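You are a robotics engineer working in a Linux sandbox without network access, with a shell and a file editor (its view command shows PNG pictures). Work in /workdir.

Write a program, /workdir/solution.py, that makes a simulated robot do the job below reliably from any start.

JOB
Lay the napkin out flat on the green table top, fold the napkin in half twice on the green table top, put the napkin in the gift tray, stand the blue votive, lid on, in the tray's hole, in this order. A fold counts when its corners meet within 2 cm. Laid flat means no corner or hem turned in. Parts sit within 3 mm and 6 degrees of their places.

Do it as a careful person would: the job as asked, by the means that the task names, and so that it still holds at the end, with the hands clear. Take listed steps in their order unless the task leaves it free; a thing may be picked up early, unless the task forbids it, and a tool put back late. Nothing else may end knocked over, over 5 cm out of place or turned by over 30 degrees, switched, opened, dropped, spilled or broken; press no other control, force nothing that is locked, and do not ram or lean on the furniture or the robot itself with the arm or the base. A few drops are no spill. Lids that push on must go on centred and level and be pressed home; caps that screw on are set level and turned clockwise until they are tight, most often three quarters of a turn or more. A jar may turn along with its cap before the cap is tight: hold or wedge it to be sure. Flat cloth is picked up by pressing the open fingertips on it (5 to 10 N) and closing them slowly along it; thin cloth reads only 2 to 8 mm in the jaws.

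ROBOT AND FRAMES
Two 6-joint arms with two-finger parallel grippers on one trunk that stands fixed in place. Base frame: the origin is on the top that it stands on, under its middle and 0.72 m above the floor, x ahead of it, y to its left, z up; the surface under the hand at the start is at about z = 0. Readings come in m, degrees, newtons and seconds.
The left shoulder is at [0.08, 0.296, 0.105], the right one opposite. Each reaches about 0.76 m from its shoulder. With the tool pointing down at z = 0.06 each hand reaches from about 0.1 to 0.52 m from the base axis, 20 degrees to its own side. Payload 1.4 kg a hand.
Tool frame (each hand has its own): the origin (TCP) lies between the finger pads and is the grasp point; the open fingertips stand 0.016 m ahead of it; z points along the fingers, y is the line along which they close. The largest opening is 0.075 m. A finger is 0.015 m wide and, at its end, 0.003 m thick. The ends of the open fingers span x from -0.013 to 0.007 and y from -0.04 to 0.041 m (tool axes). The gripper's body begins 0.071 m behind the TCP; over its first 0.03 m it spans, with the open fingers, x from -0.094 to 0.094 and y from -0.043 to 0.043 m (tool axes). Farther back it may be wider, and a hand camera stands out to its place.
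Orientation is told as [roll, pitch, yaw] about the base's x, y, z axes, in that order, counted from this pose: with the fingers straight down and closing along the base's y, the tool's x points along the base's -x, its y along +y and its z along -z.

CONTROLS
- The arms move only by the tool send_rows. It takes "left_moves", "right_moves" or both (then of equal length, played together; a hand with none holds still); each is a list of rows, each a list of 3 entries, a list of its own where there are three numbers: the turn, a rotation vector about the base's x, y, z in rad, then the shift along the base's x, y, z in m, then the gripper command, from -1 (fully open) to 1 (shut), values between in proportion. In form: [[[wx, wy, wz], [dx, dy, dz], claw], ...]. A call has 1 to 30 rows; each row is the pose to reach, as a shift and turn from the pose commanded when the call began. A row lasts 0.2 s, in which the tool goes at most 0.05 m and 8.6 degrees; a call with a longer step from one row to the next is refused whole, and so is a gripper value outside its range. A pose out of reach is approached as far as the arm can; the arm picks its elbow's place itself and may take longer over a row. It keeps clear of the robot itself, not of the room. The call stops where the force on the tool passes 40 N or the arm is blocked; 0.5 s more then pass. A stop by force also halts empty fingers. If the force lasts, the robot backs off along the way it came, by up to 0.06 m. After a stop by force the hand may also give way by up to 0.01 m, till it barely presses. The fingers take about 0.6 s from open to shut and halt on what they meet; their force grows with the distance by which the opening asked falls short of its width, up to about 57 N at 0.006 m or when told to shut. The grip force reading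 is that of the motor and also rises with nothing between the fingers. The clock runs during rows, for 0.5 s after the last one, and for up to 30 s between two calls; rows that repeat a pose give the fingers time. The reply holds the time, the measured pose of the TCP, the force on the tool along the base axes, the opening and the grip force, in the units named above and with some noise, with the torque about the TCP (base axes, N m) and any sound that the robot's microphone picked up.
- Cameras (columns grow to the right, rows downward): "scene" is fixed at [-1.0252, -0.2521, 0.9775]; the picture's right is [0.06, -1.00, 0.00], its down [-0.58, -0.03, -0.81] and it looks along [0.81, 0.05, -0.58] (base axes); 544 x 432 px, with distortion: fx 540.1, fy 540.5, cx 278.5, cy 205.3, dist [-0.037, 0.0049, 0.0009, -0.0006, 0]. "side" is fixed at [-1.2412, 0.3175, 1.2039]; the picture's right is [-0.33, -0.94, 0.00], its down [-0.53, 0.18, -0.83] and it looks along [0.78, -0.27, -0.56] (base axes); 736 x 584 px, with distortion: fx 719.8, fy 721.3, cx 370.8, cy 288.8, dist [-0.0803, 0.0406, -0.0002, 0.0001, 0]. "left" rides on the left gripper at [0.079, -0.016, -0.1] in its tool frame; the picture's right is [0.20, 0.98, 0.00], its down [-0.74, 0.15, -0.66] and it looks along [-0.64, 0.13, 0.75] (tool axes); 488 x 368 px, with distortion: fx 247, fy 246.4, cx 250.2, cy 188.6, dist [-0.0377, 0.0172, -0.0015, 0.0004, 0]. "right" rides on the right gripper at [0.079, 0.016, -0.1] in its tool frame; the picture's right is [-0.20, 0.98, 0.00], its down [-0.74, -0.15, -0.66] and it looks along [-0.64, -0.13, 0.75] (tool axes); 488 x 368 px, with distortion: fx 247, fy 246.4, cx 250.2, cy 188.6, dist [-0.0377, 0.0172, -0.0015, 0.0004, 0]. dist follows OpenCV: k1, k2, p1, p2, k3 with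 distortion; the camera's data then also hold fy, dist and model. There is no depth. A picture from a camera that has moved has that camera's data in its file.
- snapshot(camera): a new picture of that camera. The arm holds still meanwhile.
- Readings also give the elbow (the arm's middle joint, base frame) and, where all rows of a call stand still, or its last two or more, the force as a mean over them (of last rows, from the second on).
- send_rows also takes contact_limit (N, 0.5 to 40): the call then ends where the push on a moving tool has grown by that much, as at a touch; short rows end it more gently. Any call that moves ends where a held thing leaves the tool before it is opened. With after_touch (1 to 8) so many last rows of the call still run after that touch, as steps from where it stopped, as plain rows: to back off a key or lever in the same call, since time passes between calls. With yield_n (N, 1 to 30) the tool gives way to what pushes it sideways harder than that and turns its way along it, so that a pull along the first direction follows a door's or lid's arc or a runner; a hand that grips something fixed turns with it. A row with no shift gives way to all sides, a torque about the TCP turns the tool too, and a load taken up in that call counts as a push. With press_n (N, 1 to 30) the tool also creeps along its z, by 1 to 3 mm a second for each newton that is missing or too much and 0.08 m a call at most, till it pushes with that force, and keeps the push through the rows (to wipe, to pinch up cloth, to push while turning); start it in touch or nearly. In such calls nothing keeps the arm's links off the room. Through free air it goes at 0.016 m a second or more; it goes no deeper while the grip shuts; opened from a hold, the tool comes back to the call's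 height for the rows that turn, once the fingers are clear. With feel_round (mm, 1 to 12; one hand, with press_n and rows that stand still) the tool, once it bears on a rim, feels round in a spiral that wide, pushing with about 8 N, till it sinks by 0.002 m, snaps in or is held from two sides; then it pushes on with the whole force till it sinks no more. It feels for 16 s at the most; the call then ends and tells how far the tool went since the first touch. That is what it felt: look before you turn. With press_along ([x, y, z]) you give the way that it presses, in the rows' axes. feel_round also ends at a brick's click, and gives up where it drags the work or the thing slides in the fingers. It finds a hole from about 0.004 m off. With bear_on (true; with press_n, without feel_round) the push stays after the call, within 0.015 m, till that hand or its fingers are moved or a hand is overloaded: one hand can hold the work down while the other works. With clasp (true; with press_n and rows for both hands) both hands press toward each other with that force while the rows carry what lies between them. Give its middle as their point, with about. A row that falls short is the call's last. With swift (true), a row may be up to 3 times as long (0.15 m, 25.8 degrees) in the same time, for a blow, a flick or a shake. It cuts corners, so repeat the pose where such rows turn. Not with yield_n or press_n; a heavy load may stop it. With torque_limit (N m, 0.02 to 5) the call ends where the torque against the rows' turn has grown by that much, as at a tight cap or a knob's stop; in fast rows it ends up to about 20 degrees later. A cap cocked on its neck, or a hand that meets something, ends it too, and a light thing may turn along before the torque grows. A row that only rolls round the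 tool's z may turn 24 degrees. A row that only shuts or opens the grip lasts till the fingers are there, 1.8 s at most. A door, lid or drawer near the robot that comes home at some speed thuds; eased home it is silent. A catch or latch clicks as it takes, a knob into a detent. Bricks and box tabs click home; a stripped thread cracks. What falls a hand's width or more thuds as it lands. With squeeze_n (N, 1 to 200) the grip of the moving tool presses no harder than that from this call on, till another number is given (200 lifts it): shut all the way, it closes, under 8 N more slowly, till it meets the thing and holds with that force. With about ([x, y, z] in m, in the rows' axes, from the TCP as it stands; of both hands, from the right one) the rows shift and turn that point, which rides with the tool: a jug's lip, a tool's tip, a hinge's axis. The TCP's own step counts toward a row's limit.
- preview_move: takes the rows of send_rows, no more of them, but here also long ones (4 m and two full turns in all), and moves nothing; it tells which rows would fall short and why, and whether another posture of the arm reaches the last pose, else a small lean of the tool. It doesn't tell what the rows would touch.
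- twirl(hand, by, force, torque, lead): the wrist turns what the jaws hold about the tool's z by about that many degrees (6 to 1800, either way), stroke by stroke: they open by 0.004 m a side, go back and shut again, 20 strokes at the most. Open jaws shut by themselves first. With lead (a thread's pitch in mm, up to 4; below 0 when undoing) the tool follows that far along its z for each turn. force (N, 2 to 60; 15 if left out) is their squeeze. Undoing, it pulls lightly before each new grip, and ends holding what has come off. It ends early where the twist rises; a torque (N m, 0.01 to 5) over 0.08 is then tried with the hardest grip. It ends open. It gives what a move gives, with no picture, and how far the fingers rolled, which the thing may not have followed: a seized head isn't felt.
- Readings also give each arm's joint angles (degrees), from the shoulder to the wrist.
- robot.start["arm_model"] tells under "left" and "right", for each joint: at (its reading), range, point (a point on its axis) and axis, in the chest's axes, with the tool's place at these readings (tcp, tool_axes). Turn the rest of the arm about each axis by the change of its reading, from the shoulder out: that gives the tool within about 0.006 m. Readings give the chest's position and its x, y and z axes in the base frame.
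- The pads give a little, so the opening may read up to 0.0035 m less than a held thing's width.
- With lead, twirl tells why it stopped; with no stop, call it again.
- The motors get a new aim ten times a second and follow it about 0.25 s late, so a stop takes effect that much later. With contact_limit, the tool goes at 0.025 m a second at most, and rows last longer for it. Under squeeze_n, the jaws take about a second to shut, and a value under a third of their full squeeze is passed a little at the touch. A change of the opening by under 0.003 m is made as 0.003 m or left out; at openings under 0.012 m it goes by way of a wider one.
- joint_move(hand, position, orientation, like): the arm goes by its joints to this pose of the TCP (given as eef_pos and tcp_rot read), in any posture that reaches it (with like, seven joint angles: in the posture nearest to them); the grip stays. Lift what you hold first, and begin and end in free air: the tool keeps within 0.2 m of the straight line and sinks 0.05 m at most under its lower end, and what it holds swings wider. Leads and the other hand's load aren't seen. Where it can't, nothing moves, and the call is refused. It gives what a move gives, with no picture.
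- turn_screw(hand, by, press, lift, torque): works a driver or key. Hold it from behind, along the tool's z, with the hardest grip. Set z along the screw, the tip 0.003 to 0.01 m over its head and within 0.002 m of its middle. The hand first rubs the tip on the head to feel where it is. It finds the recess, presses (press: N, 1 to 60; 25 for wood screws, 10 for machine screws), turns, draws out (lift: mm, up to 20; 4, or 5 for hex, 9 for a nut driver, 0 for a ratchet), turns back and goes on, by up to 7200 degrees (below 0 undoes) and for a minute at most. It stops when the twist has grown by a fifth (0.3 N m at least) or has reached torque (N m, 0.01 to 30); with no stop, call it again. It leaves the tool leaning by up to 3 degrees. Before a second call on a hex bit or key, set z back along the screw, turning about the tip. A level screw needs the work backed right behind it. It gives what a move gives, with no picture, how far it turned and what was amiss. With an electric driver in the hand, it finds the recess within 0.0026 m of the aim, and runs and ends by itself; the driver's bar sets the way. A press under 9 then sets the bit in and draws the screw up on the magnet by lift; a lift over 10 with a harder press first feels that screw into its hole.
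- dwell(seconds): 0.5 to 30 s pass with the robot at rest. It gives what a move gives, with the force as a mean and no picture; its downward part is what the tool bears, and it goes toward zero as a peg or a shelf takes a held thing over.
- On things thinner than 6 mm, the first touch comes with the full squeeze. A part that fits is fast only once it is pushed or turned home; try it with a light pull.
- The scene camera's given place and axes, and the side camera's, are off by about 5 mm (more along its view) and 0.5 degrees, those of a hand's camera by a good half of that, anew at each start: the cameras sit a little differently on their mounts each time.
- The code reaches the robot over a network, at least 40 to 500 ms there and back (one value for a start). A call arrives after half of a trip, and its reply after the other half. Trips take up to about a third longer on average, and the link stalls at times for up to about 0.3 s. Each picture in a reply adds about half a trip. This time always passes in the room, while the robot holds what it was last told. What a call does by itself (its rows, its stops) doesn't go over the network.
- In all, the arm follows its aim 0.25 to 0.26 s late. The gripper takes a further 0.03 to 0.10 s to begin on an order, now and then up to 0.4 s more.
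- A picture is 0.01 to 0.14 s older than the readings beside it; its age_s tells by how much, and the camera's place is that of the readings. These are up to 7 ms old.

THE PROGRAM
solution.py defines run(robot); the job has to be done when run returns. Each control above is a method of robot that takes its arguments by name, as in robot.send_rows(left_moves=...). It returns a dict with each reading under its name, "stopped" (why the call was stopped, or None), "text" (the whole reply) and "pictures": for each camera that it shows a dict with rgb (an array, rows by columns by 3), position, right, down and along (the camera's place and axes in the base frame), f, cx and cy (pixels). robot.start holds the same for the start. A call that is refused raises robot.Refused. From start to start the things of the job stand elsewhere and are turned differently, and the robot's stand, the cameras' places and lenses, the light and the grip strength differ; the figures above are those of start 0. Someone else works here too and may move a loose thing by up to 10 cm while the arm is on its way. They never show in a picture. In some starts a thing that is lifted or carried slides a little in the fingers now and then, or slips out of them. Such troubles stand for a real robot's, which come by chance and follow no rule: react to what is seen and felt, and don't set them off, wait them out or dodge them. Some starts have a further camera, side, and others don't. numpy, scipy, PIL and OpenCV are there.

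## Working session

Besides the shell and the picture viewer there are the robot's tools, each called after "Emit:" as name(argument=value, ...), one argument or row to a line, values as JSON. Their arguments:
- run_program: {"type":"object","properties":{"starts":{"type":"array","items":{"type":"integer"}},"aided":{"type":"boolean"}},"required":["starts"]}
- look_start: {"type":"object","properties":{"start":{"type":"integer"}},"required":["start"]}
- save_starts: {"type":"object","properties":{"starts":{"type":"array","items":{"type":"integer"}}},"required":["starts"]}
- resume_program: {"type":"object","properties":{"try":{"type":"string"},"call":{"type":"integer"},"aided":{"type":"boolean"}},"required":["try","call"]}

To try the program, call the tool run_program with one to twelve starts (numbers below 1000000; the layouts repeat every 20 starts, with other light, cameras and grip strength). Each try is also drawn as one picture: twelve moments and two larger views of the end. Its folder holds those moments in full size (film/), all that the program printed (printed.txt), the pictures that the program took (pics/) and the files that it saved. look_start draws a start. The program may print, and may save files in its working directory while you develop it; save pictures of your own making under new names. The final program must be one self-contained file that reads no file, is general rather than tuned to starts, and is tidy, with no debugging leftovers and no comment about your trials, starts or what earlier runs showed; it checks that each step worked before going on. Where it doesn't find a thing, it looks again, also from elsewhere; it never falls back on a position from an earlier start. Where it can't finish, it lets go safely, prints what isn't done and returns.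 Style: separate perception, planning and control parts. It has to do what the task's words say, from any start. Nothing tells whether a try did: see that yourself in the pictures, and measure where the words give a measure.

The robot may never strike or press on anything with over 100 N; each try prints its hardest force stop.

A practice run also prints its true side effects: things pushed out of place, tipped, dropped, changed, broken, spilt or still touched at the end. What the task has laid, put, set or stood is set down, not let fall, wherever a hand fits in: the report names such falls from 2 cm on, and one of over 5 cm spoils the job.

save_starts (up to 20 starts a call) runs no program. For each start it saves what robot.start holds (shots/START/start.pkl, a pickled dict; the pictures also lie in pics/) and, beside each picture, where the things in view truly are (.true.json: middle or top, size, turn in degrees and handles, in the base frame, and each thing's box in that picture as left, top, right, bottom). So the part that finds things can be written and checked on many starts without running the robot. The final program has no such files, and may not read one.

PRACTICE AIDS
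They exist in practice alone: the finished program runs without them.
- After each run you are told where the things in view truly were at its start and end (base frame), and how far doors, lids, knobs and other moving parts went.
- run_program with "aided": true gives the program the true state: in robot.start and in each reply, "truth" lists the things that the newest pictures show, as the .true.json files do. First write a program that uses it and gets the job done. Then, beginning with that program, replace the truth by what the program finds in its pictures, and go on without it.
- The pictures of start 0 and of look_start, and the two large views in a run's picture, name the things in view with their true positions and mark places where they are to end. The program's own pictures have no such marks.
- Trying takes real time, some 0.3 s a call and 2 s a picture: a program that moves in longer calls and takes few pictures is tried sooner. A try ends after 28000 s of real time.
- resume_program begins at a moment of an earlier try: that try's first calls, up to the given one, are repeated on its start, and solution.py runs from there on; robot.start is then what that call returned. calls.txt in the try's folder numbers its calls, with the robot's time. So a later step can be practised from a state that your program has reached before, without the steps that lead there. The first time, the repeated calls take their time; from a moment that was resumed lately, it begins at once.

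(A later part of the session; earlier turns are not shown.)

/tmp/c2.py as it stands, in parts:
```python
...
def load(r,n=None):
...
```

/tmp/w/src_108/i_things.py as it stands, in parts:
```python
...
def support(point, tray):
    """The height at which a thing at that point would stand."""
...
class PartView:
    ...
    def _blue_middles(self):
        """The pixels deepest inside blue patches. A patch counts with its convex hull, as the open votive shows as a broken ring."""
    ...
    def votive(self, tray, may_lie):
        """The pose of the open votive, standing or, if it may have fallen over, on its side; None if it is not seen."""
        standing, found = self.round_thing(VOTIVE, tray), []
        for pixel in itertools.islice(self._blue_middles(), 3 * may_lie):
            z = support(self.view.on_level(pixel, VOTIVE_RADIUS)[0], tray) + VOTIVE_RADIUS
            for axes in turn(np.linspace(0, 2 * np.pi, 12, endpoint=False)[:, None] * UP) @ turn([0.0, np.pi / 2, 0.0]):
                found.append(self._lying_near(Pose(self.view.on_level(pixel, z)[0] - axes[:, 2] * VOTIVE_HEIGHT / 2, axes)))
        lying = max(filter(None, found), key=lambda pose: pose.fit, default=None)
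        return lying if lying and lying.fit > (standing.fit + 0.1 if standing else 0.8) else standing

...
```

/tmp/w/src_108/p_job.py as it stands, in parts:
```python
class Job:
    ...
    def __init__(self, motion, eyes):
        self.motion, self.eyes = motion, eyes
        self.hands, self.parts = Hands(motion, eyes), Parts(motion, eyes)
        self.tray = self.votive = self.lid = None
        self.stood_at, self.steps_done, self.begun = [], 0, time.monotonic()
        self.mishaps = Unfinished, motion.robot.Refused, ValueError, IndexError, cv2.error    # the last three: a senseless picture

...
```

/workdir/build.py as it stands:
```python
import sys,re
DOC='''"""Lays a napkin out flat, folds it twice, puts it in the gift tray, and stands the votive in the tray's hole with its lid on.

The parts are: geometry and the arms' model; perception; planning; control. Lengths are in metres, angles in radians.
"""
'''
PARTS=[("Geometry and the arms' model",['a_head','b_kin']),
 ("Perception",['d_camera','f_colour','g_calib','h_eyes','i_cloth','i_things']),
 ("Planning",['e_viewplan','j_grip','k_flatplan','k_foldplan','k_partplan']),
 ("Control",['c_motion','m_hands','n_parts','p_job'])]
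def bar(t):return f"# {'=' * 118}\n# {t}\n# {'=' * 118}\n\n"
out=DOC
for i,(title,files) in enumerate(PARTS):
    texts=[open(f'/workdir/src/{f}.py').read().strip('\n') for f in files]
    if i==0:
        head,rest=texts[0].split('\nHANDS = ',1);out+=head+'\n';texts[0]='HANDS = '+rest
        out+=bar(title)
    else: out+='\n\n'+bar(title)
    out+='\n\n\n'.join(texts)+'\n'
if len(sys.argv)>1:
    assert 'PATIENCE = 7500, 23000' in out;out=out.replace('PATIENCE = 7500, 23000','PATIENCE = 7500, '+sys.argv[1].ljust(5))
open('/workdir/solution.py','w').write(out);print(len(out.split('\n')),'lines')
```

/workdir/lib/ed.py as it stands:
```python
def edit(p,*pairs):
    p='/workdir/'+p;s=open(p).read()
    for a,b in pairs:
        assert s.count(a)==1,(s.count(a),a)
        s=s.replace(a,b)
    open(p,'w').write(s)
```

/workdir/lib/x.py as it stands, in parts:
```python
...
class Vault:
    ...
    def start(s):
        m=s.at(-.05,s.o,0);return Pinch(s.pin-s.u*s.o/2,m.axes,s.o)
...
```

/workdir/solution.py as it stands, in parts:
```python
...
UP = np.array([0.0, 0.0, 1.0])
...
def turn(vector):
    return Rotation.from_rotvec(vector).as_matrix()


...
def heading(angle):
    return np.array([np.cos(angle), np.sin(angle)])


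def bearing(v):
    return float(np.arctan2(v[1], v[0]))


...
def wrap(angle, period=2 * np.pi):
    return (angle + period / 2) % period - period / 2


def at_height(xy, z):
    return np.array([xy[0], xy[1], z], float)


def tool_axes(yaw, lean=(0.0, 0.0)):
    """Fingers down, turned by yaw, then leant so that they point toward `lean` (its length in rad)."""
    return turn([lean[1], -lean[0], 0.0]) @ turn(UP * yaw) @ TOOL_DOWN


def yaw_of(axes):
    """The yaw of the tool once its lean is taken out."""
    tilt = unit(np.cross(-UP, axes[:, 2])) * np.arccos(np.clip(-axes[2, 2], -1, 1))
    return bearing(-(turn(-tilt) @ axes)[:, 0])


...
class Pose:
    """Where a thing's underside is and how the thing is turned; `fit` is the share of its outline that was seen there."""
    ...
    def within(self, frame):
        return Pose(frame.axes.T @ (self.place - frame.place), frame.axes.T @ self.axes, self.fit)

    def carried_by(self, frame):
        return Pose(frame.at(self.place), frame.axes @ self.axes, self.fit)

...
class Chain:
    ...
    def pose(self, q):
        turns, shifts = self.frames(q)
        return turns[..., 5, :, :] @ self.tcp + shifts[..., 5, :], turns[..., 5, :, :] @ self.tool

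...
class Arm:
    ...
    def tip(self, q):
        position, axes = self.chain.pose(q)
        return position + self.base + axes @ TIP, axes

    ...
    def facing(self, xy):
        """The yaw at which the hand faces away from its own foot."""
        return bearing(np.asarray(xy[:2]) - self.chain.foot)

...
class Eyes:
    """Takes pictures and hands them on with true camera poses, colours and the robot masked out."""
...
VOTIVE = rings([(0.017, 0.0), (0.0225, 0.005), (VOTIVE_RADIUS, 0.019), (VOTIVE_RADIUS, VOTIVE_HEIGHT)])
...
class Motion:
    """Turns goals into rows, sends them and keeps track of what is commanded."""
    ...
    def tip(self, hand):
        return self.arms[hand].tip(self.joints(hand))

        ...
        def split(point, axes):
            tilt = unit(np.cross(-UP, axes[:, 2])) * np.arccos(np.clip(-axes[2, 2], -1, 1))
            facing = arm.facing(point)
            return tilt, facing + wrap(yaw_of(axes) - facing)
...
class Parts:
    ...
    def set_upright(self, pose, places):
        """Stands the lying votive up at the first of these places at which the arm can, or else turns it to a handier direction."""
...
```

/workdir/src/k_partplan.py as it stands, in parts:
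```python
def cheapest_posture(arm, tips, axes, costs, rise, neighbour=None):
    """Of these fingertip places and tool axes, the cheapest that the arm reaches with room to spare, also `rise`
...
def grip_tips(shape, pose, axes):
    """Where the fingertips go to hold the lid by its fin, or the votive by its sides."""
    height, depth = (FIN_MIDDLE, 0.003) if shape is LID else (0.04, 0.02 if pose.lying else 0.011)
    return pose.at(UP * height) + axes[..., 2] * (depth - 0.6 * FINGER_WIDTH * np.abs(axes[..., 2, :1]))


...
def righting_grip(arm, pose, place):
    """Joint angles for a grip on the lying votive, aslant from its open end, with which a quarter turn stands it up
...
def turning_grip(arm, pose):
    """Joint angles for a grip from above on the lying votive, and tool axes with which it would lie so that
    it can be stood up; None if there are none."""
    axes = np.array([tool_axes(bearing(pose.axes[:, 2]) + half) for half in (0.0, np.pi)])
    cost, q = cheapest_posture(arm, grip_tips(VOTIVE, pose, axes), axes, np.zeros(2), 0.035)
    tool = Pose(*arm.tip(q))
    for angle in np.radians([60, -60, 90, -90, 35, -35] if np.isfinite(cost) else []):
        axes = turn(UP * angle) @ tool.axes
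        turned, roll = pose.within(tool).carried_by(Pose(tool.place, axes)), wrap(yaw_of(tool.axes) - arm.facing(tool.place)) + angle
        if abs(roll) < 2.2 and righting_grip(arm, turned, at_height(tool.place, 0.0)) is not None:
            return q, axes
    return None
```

Emit:
run_program(
  starts=[205,210,200,204],
  aided=true,
)

```text
start 205: the program ran to its end; ended at 140 s after 80 calls; force stops 0; side effects: none; picture: runs/109_start205/film.png
truly, at the start (base frame, m): napkin middle [0.185, -0.069, 0.019], its own corners [[0.143, 0.013, 0.001], [0.228, -0.009, 0.01], [0.179, -0.124, 0.02], [0.195, -0.022, 0.042]], 21% lying open; gift tray top [0.21, -0.707, 0.005], turned 90.0 degrees; votive candle middle [0.012, -0.487, 0.027], turned -153.0 degrees; votive lid middle [0.031, -0.639, 0.015], turned 115.0 degrees; gift tray middle [0.21, -0.67, 0.014], turned -90.0 degrees; door lever middle [0.472, 0.561, 0.301], turned to -0.0 degrees (shut 0.0, open 40.0)
truly, at the end (base frame, m): napkin middle [0.185, -0.069, 0.019], its own corners [[0.143, 0.013, 0.001], [0.228, -0.009, 0.01], [0.179, -0.124, 0.02], [0.195, -0.022, 0.042]], 21% lying open; gift tray top [0.21, -0.707, 0.005], turned 90.0 degrees; votive candle middle [0.21, -0.568, 0.032], turned -109.0 degrees; votive lid middle [0.031, -0.639, 0.015], turned 115.0 degrees; gift tray middle [0.21, -0.67, 0.014], turned -90.0 degrees; door lever middle [0.472, 0.561, 0.301], turned to -0.0 degrees (shut 0.0, open 40.0)
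truly, parts that move: door lever turns from 0 (shut) to 40 (open) degrees: -0 at the start, -0 to -0 on the way, -0 at the end
laid 122 26
 take True True 42
turned away 49 78 {'centre': [0.038, -0.495, 0.026], 'tilt': 89}
 turning
 take True True 66
 take True True 89
 set back 102 162 {'centre': [0.05, -0.496, 0.027], 'tilt': 0}
 take False True 119
140 s, done: stand the votive in the tray's hole

start 210: the program ran to its end; ended at 70 s after 40 calls; force stops 0; side effects: none; picture: runs/109_start210/film.png
truly, at the start (base frame, m): napkin middle [0.195, 0.004, 0.019], its own corners [[0.145, 0.088, 0.001], [0.235, 0.068, 0.005], [0.209, -0.069, 0.042], [0.214, 0.065, 0.035]], 23% lying open; green table top top [0.199, -0.32, 0.0], turned 90.0 degrees; gift tray top [0.21, -0.707, 0.005], turned 90.0 degrees; votive candle middle [0.0, -0.494, 0.027], turned -99.0 degrees; votive lid middle [0.037, -0.628, 0.015], turned 66.0 degrees; gift tray middle [0.21, -0.67, 0.014], turned -90.0 degrees; door lever middle [0.472, 0.561, 0.301], turned to -0.0 degrees (shut 0.0, open 40.0)
truly, at the end (base frame, m): napkin middle [0.195, 0.004, 0.019], its own corners [[0.145, 0.088, 0.001], [0.235, 0.068, 0.005], [0.209, -0.069, 0.042], [0.214, 0.065, 0.035]], 23% lying open; gift tray top [0.21, -0.707, 0.005], turned 90.0 degrees; votive candle middle [0.042, -0.479, 0.027], turned 15.0 degrees; votive lid middle [0.037, -0.628, 0.015], turned 66.0 degrees; gift tray middle [0.21, -0.67, 0.014], turned -90.0 degrees; door lever middle [0.472, 0.561, 0.301], turned to -0.0 degrees (shut 0.0, open 40.0)
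truly, parts that move: door lever turns from 0 (shut) to 40 (open) degrees: -0 at the start, -0 to -0 on the way, -0 at the end
laid 47 31
 take True True 46
turned away 54 81 {'centre': [0.042, -0.479, 0.027], 'tilt': 89}
 turning
 turning
 turning
 turning
UNFINISHED the votive would not go into the hole

start 200: the program ran to its end; ended at 167 s after 81 calls; force stops 0; side effects: none; picture: runs/109_start200/film.png
truly, at the start (base frame, m): napkin middle [0.152, -0.068, 0.019], its own corners [[0.138, 0.032, 0.001], [0.22, -0.03, 0.001], [0.109, -0.098, 0.022], [0.199, -0.034, 0.025]], 21% lying open; gift tray top [0.21, -0.707, 0.005], turned 90.0 degrees; votive candle middle [0.038, -0.537, 0.027], turned 33.0 degrees; votive lid middle [0.008, -0.628, 0.015], turned 96.0 degrees; gift tray middle [0.21, -0.67, 0.014], turned -90.0 degrees; door lever middle [0.472, 0.561, 0.301], turned to -0.0 degrees (shut 0.0, open 40.0)
truly, at the end (base frame, m): napkin middle [0.152, -0.068, 0.019], its own corners [[0.138, 0.032, 0.001], [0.22, -0.03, 0.001], [0.109, -0.098, 0.022], [0.199, -0.034, 0.025]], 21% lying open; gift tray top [0.21, -0.708, 0.005], turned 90.0 degrees; votive candle middle [0.209, -0.569, 0.032], turned 111.0 degrees; votive lid middle [0.008, -0.628, 0.015], turned 96.0 degrees; gift tray middle [0.21, -0.671, 0.014], turned -90.0 degrees; door lever middle [0.472, 0.561, 0.301], turned to -0.0 degrees (shut 0.0, open 40.0)
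truly, parts that move: door lever turns from 0 (shut) to 40 (open) degrees: -0 at the start, -0 to -0 on the way, -0 at the end
laid 32 41
 take True True 58
turned away 66 97 {'centre': [0.046, -0.547, 0.027], 'tilt': 89}
 turning
 take True True 87
 take True True 112
 set back 126 183 {'centre': [0.068, -0.523, 0.027], 'tilt': 0}
 take False True 144
167 s, done: stand the votive in the tray's hole

start 204: the program ran to its end; ended at 61 s after 54 calls; force stops 0; side effects: none; picture: runs/109_start204/film.png
truly, at the start (base frame, m): napkin middle [0.128, -0.039, 0.018], its own corners [[0.075, 0.053, 0.001], [0.171, 0.023, 0.004], [0.099, -0.104, 0.029], [0.119, 0.004, 0.044]], 22% lying open; gift tray top [0.21, -0.707, 0.005], turned 90.0 degrees; votive candle middle [0.012, -0.444, 0.027], turned 179.0 degrees; votive lid middle [0.015, -0.761, 0.015], turned 158.0 degrees; gift tray middle [0.21, -0.67, 0.014], turned -90.0 degrees; door lever middle [0.472, 0.561, 0.301], turned to -0.0 degrees (shut 0.0, open 40.0)
truly, at the end (base frame, m): napkin middle [0.128, -0.039, 0.018], its own corners [[0.075, 0.053, 0.001], [0.171, 0.023, 0.004], [0.099, -0.104, 0.029], [0.119, 0.004, 0.044]], 22% lying open; gift tray top [0.21, -0.707, 0.005], turned 90.0 degrees; votive candle middle [0.012, -0.444, 0.027], turned 179.0 degrees; votive lid middle [0.015, -0.761, 0.015], turned 158.0 degrees; gift tray middle [0.21, -0.67, 0.014], turned -90.0 degrees; door lever middle [0.472, 0.561, 0.301], turned to -0.0 degrees (shut 0.0, open 40.0)
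truly, parts that move: door lever turns from 0 (shut) to 40 (open) degrees: -0 at the start, -0 to -0 on the way, -0 at the end
setup failed
```

```bash
cd /workdir; python3 build.py
```

```text
2924 lines
```

```bash
cd /workdir; cp -r src /tmp/w/src_109; cat > /tmp/w/pl2.py <<'E'
import sys,pickle,time;sys.path.insert(0,'/workdir')
from solution import *
S=pickle.load(open('/workdir/shots/0/start.pkl','rb'))
class R: start=S
m=Motion(R,S['arm_model']);e=Eyes(m,S);arm=m.arms['right']
for mid in ([.042,-.479],[.106,-.474],[.03,-.45]):
    out=''
    for a in range(-180,180,20):
        ax=turn(UP*np.radians(a))@turn([0,np.pi/2,0]);p=Pose(at_height(mid,.027)-ax[:,2]*.027,ax)
        out+='R' if righting_grip(arm,p,at_height(mid,0)) is not None else 't' if turning_grip(arm,p) else '-'
    print(mid,out,flush=True)
E
timeout 25 python3 /tmp/w/pl2.py; python3 - <<'E'
import sys;sys.path.insert(0,'lib')
from ed import edit
edit('src/k_partplan.py',("""    axes = np.array([tool_axes(bearing(pose.axes[:, 2]) + half) for half in (0.0, np.pi)])
    cost, q = cheapest_posture(arm, grip_tips(VOTIVE, pose, axes), axes, np.zeros(2), 0.035)
    tool = Pose(*arm.tip(q))
    for angle in np.radians([60, -60, 90, -90, 35, -35] if np.isfinite(cost) else []):
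""","""    yaw, leans = bearing(pose.axes[:, 2]), np.radians([0, 12, -12, 24, -24])
    axes = np.array([tool_axes(yaw + half, lean * heading(yaw)) for half in (0.0, np.pi) for lean in leans])
    cost, q = cheapest_posture(arm, grip_tips(VOTIVE, pose, axes), axes, 4 * np.tile(leans, 2) ** 2, 0.035)
    tool = Pose(*arm.tip(q))
    for angle in np.radians([60, -60, 90, -90, 35, -35, 120, -120] if np.isfinite(cost) else []):
"""),("""        turned, roll = pose.within(tool).carried_by(Pose(tool.place, axes)), wrap(yaw_of(tool.axes) - arm.facing(tool.place)) + angle
        if abs(roll) < 2.2 and righting_grip(arm, turned, at_height(tool.place, 0.0)) is not None:
""","""        turned, roll = pose.within(tool).carried_by(Pose(tool.place, axes)), wrap(yaw_of(tool.axes) - arm.facing(tool.place))
        if abs(roll + angle) < 2.6 and righting_grip(arm, turned, at_height(tool.place, 0.0)) is not None:
"""))
E
python3 build.py; timeout 25 python3 /tmp/w/pl2.py; sed -n '/def stand_votive/,/def put_lid_on/p' solution.py; grep -n "PATIENCE =\|truth\|_hook\|open(" solution.py; tail -9 solution.py
```

```text
[0.042, -0.479] RRRttttRRRRR---tRR
[0.106, -0.474] RRRRttttRRRRR---tR
[0.03, -0.45] ------------------
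2925 lines
[0.042, -0.479] RRRttttRRRRRttttRR
[0.106, -0.474] RRRRttttRRRRRttttR
[0.03, -0.45] -----t------------
    def stand_votive(self):
        self.find_tray()
        for _ in range(self.TRIES):
            self.votive = self.parts.search("votive", lambda view: view.votive(self.tray, bool(self.votive)), 0.03, self.votive)[0]
            if self.votive.lying:
                middle = at_height(self.votive.at(UP * VOTIVE_HEIGHT / 2), 0.0)
                self.parts.set_upright(self.votive, [middle] * (support(middle, self.tray) == 0) + self.stood_at)
                continue
            self.stood_at = self.stood_at or [self.votive.place]
            self.move_part(VOTIVE, self.votive, None, self.hole_floor, 0.036, 6, 0.005)
            if self.in_hole(SUNK_VOTIVE):
                return self.done(5)
        raise Unfinished("the votive would not go into the hole")

    def put_lid_on(self):
2649:    PATIENCE = 7500, 23000           # seconds for getting the napkin right, by the robot's clock and by the computer's
def run(robot):
    motion = Motion(robot, robot.start["arm_model"])
    job = Job(motion, Eyes(motion, robot.start))
    try:
        job.do()
    except job.mishaps as mishap:
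        print(f"Giving up: {mishap}. Not done: {'; '.join(job.STEPS[job.steps_done:])}.")
    finally:
        job.clear_hands()
```

```bash
cd /workdir; python3 - <<'E'
import sys;sys.path.insert(0,'lib')
from ed import edit
edit('src/p_job.py',("""                self.parts.set_upright(self.votive, [middle] * (support(middle, self.tray) == 0) + self.stood_at)
""","""                on_table = support(middle, self.tray) == 0
                self.parts.set_upright(self.votive, [middle, *self.stood_at] if on_table else self.stood_at)
"""),("cv2.error    # the last three: a senseless picture","cv2.error    # the last three: unusable pictures"))
edit('src/i_things.py',("self._blue_middles(), 3 * may_lie)","self._blue_middles(), 3 if may_lie else 0)"))
E
python3 build.py; python3 -c "import solution"; timeout 30 python3 /tmp/w/ly.py | head -5; cp solution.py /tmp/w/final_1008.py; python3 - <<'E'
from PIL import Image,ImageDraw
import glob,numpy as np,itertools
o=Image.new('RGB',(3*488,2*368))
for k,s in enumerate((242,245,246,247,249,250)):
    f=sorted(glob.glob(f'runs/107_start{s}/pics/*_right.png'),key=lambda f:int(f.split('/')[-1].split('_')[0]))[-2]
    i=Image.open(f).convert('RGB');ImageDraw.Draw(i).text((4,4),str(s),fill=(255,255,0));o.paste(i,(k%3*488,k//3*368))
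o.save('view/a.png')
C={241:[[136,-773,6],[134,-766,7],[133,-760,6],[132,-749,8]],242:[[152,-774,6],[149,-769,19],[139,-766,8],[147,-766,7]],245:[[132,-770,9],[142,-773,10],[146,-776,14],[142,-778,7]],246:[[149,-761,9],[150,-763,7],[141,-751,9],[150,-754,8]],247:[[148,-773,9],[149,-766,9],[140,-770,13],[147,-771,13]],249:[[135,-778,21],[137,-766,13],[141,-772,8],[149,-782,17]],250:[[171,-780,24],[161,-758,8],[142,-768,11],[158,-773,6]]}
print({s:round(max(np.linalg.norm(np.subtract(a,b)) for a,b in itertools.combinations(c,2)),1) for s,c in C.items()})
E
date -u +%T
```

```text
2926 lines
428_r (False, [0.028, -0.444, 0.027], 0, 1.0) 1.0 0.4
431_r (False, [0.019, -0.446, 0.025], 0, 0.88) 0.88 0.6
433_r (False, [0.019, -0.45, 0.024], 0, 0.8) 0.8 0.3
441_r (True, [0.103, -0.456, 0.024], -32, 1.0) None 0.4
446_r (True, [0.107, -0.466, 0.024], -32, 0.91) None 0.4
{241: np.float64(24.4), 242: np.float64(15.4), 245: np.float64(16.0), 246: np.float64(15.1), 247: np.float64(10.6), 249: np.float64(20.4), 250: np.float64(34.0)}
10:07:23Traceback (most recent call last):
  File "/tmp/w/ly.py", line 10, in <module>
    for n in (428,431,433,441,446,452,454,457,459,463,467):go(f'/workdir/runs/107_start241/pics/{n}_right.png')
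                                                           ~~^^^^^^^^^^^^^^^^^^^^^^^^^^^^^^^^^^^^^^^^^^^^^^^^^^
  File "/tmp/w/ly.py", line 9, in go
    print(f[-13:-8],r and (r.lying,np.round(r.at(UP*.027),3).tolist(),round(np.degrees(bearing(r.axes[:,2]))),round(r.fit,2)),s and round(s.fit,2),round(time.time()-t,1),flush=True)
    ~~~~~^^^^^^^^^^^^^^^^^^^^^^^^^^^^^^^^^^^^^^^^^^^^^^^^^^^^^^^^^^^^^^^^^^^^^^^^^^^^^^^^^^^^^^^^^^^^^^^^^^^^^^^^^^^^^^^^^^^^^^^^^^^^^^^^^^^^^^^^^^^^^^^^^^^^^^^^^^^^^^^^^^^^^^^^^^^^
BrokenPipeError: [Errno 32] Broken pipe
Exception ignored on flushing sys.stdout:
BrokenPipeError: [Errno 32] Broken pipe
```

Emit:
run_program(
  starts=[259],
  aided=false,
)

```text
start 259: the program ran to its end; ended at 9 s after 5 calls; force stops 0; side effects: none; picture: runs/110_start259/film.png
truly, at the start (base frame, m): napkin middle [0.205, 0.611, 0.018], its own corners [[0.164, 0.697, 0.001], [0.255, 0.672, 0.003], [0.207, 0.553, 0.032], [0.226, 0.655, 0.032]], 22% lying open; green table top top [0.198, 0.28, 0.0], turned 90.0 degrees; gift tray top [0.21, -0.107, 0.005], turned 90.0 degrees; votive candle middle [0.083, 0.154, 0.027], turned 47.0 degrees; votive lid middle [0.014, -0.109, 0.015], turned -43.0 degrees; short wall middle [0.122, -0.685, 0.046], turned -90.0 degrees; short wall middle [0.067, -0.685, 0.046], turned -90.0 degrees; long wall middle [0.012, -0.685, 0.046], turned -90.0 degrees; long wall middle [-0.043, -0.685, 0.046], turned -90.0 degrees; gift tray middle [0.21, -0.07, 0.014], turned -90.0 degrees
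truly, at the end (base frame, m): napkin middle [0.205, 0.611, 0.018], its own corners [[0.164, 0.697, 0.001], [0.255, 0.672, 0.003], [0.207, 0.553, 0.032], [0.226, 0.655, 0.032]], 22% lying open; green table top top [0.198, 0.28, 0.0], turned 90.0 degrees; gift tray top [0.21, -0.107, 0.005], turned 90.0 degrees; votive candle middle [0.083, 0.154, 0.027], turned 47.0 degrees; votive lid middle [0.014, -0.109, 0.015], turned -43.0 degrees; short wall middle [0.122, -0.685, 0.046], turned -90.0 degrees; short wall middle [0.067, -0.685, 0.046], turned -90.0 degrees; long wall middle [0.012, -0.685, 0.046], turned -90.0 degrees; long wall middle [-0.043, -0.685, 0.046], turned -90.0 degrees; gift tray middle [0.21, -0.07, 0.014], turned -90.0 degrees
truly, parts that move: left window handle turns from 0 (shut) to 90 (open) degrees: 0 at the start, 0 to 0 on the way, 0 at the end
Giving up: the tray takes up the only part of the table where both hands can work. Not done: lay the napkin out flat; fold it in half; fold it in half again; put it in the tray; stand the votive in the tray's hole; put its lid on.
```

View /workdir/view/a.png

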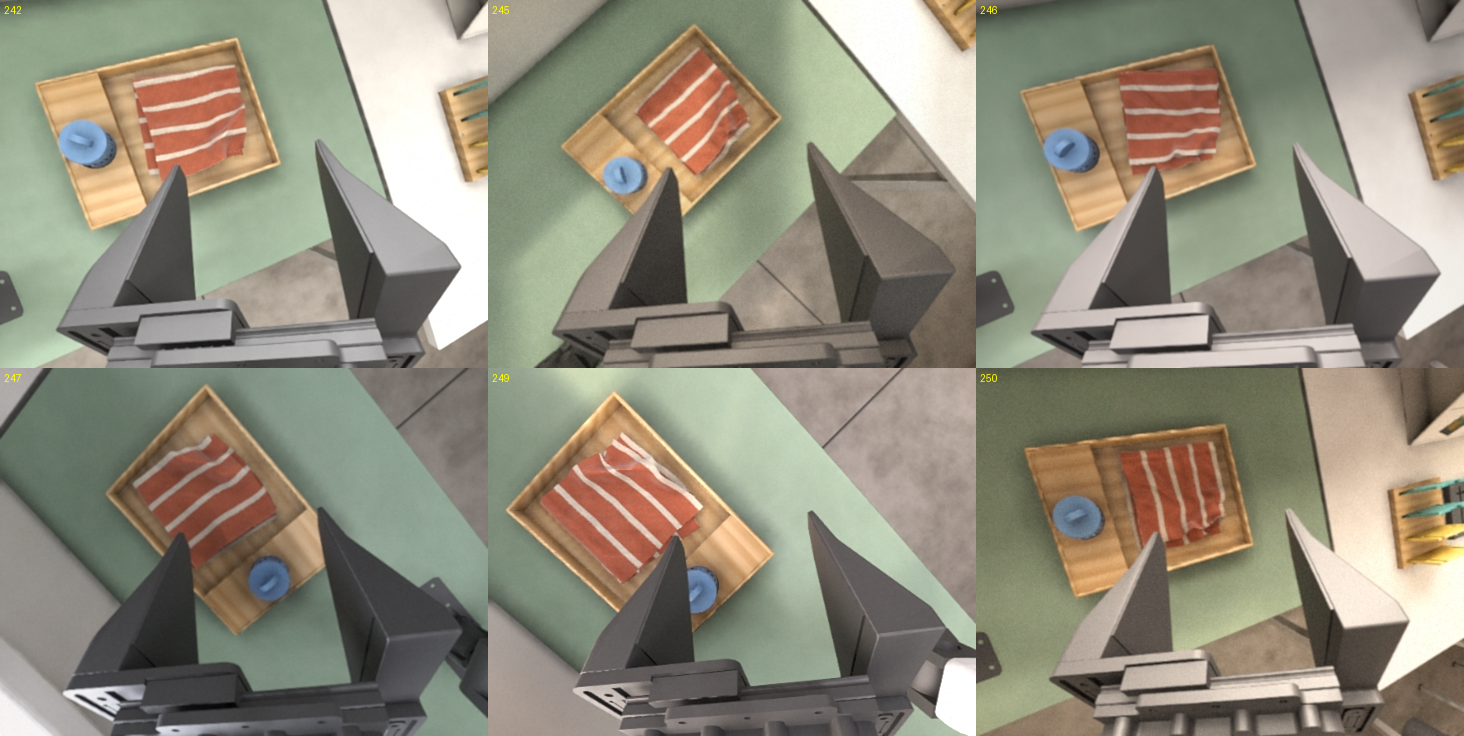

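```bash
cd /workdir; cmp solution.py /tmp/w/final_1008.py && echo same
```

```text
same
```

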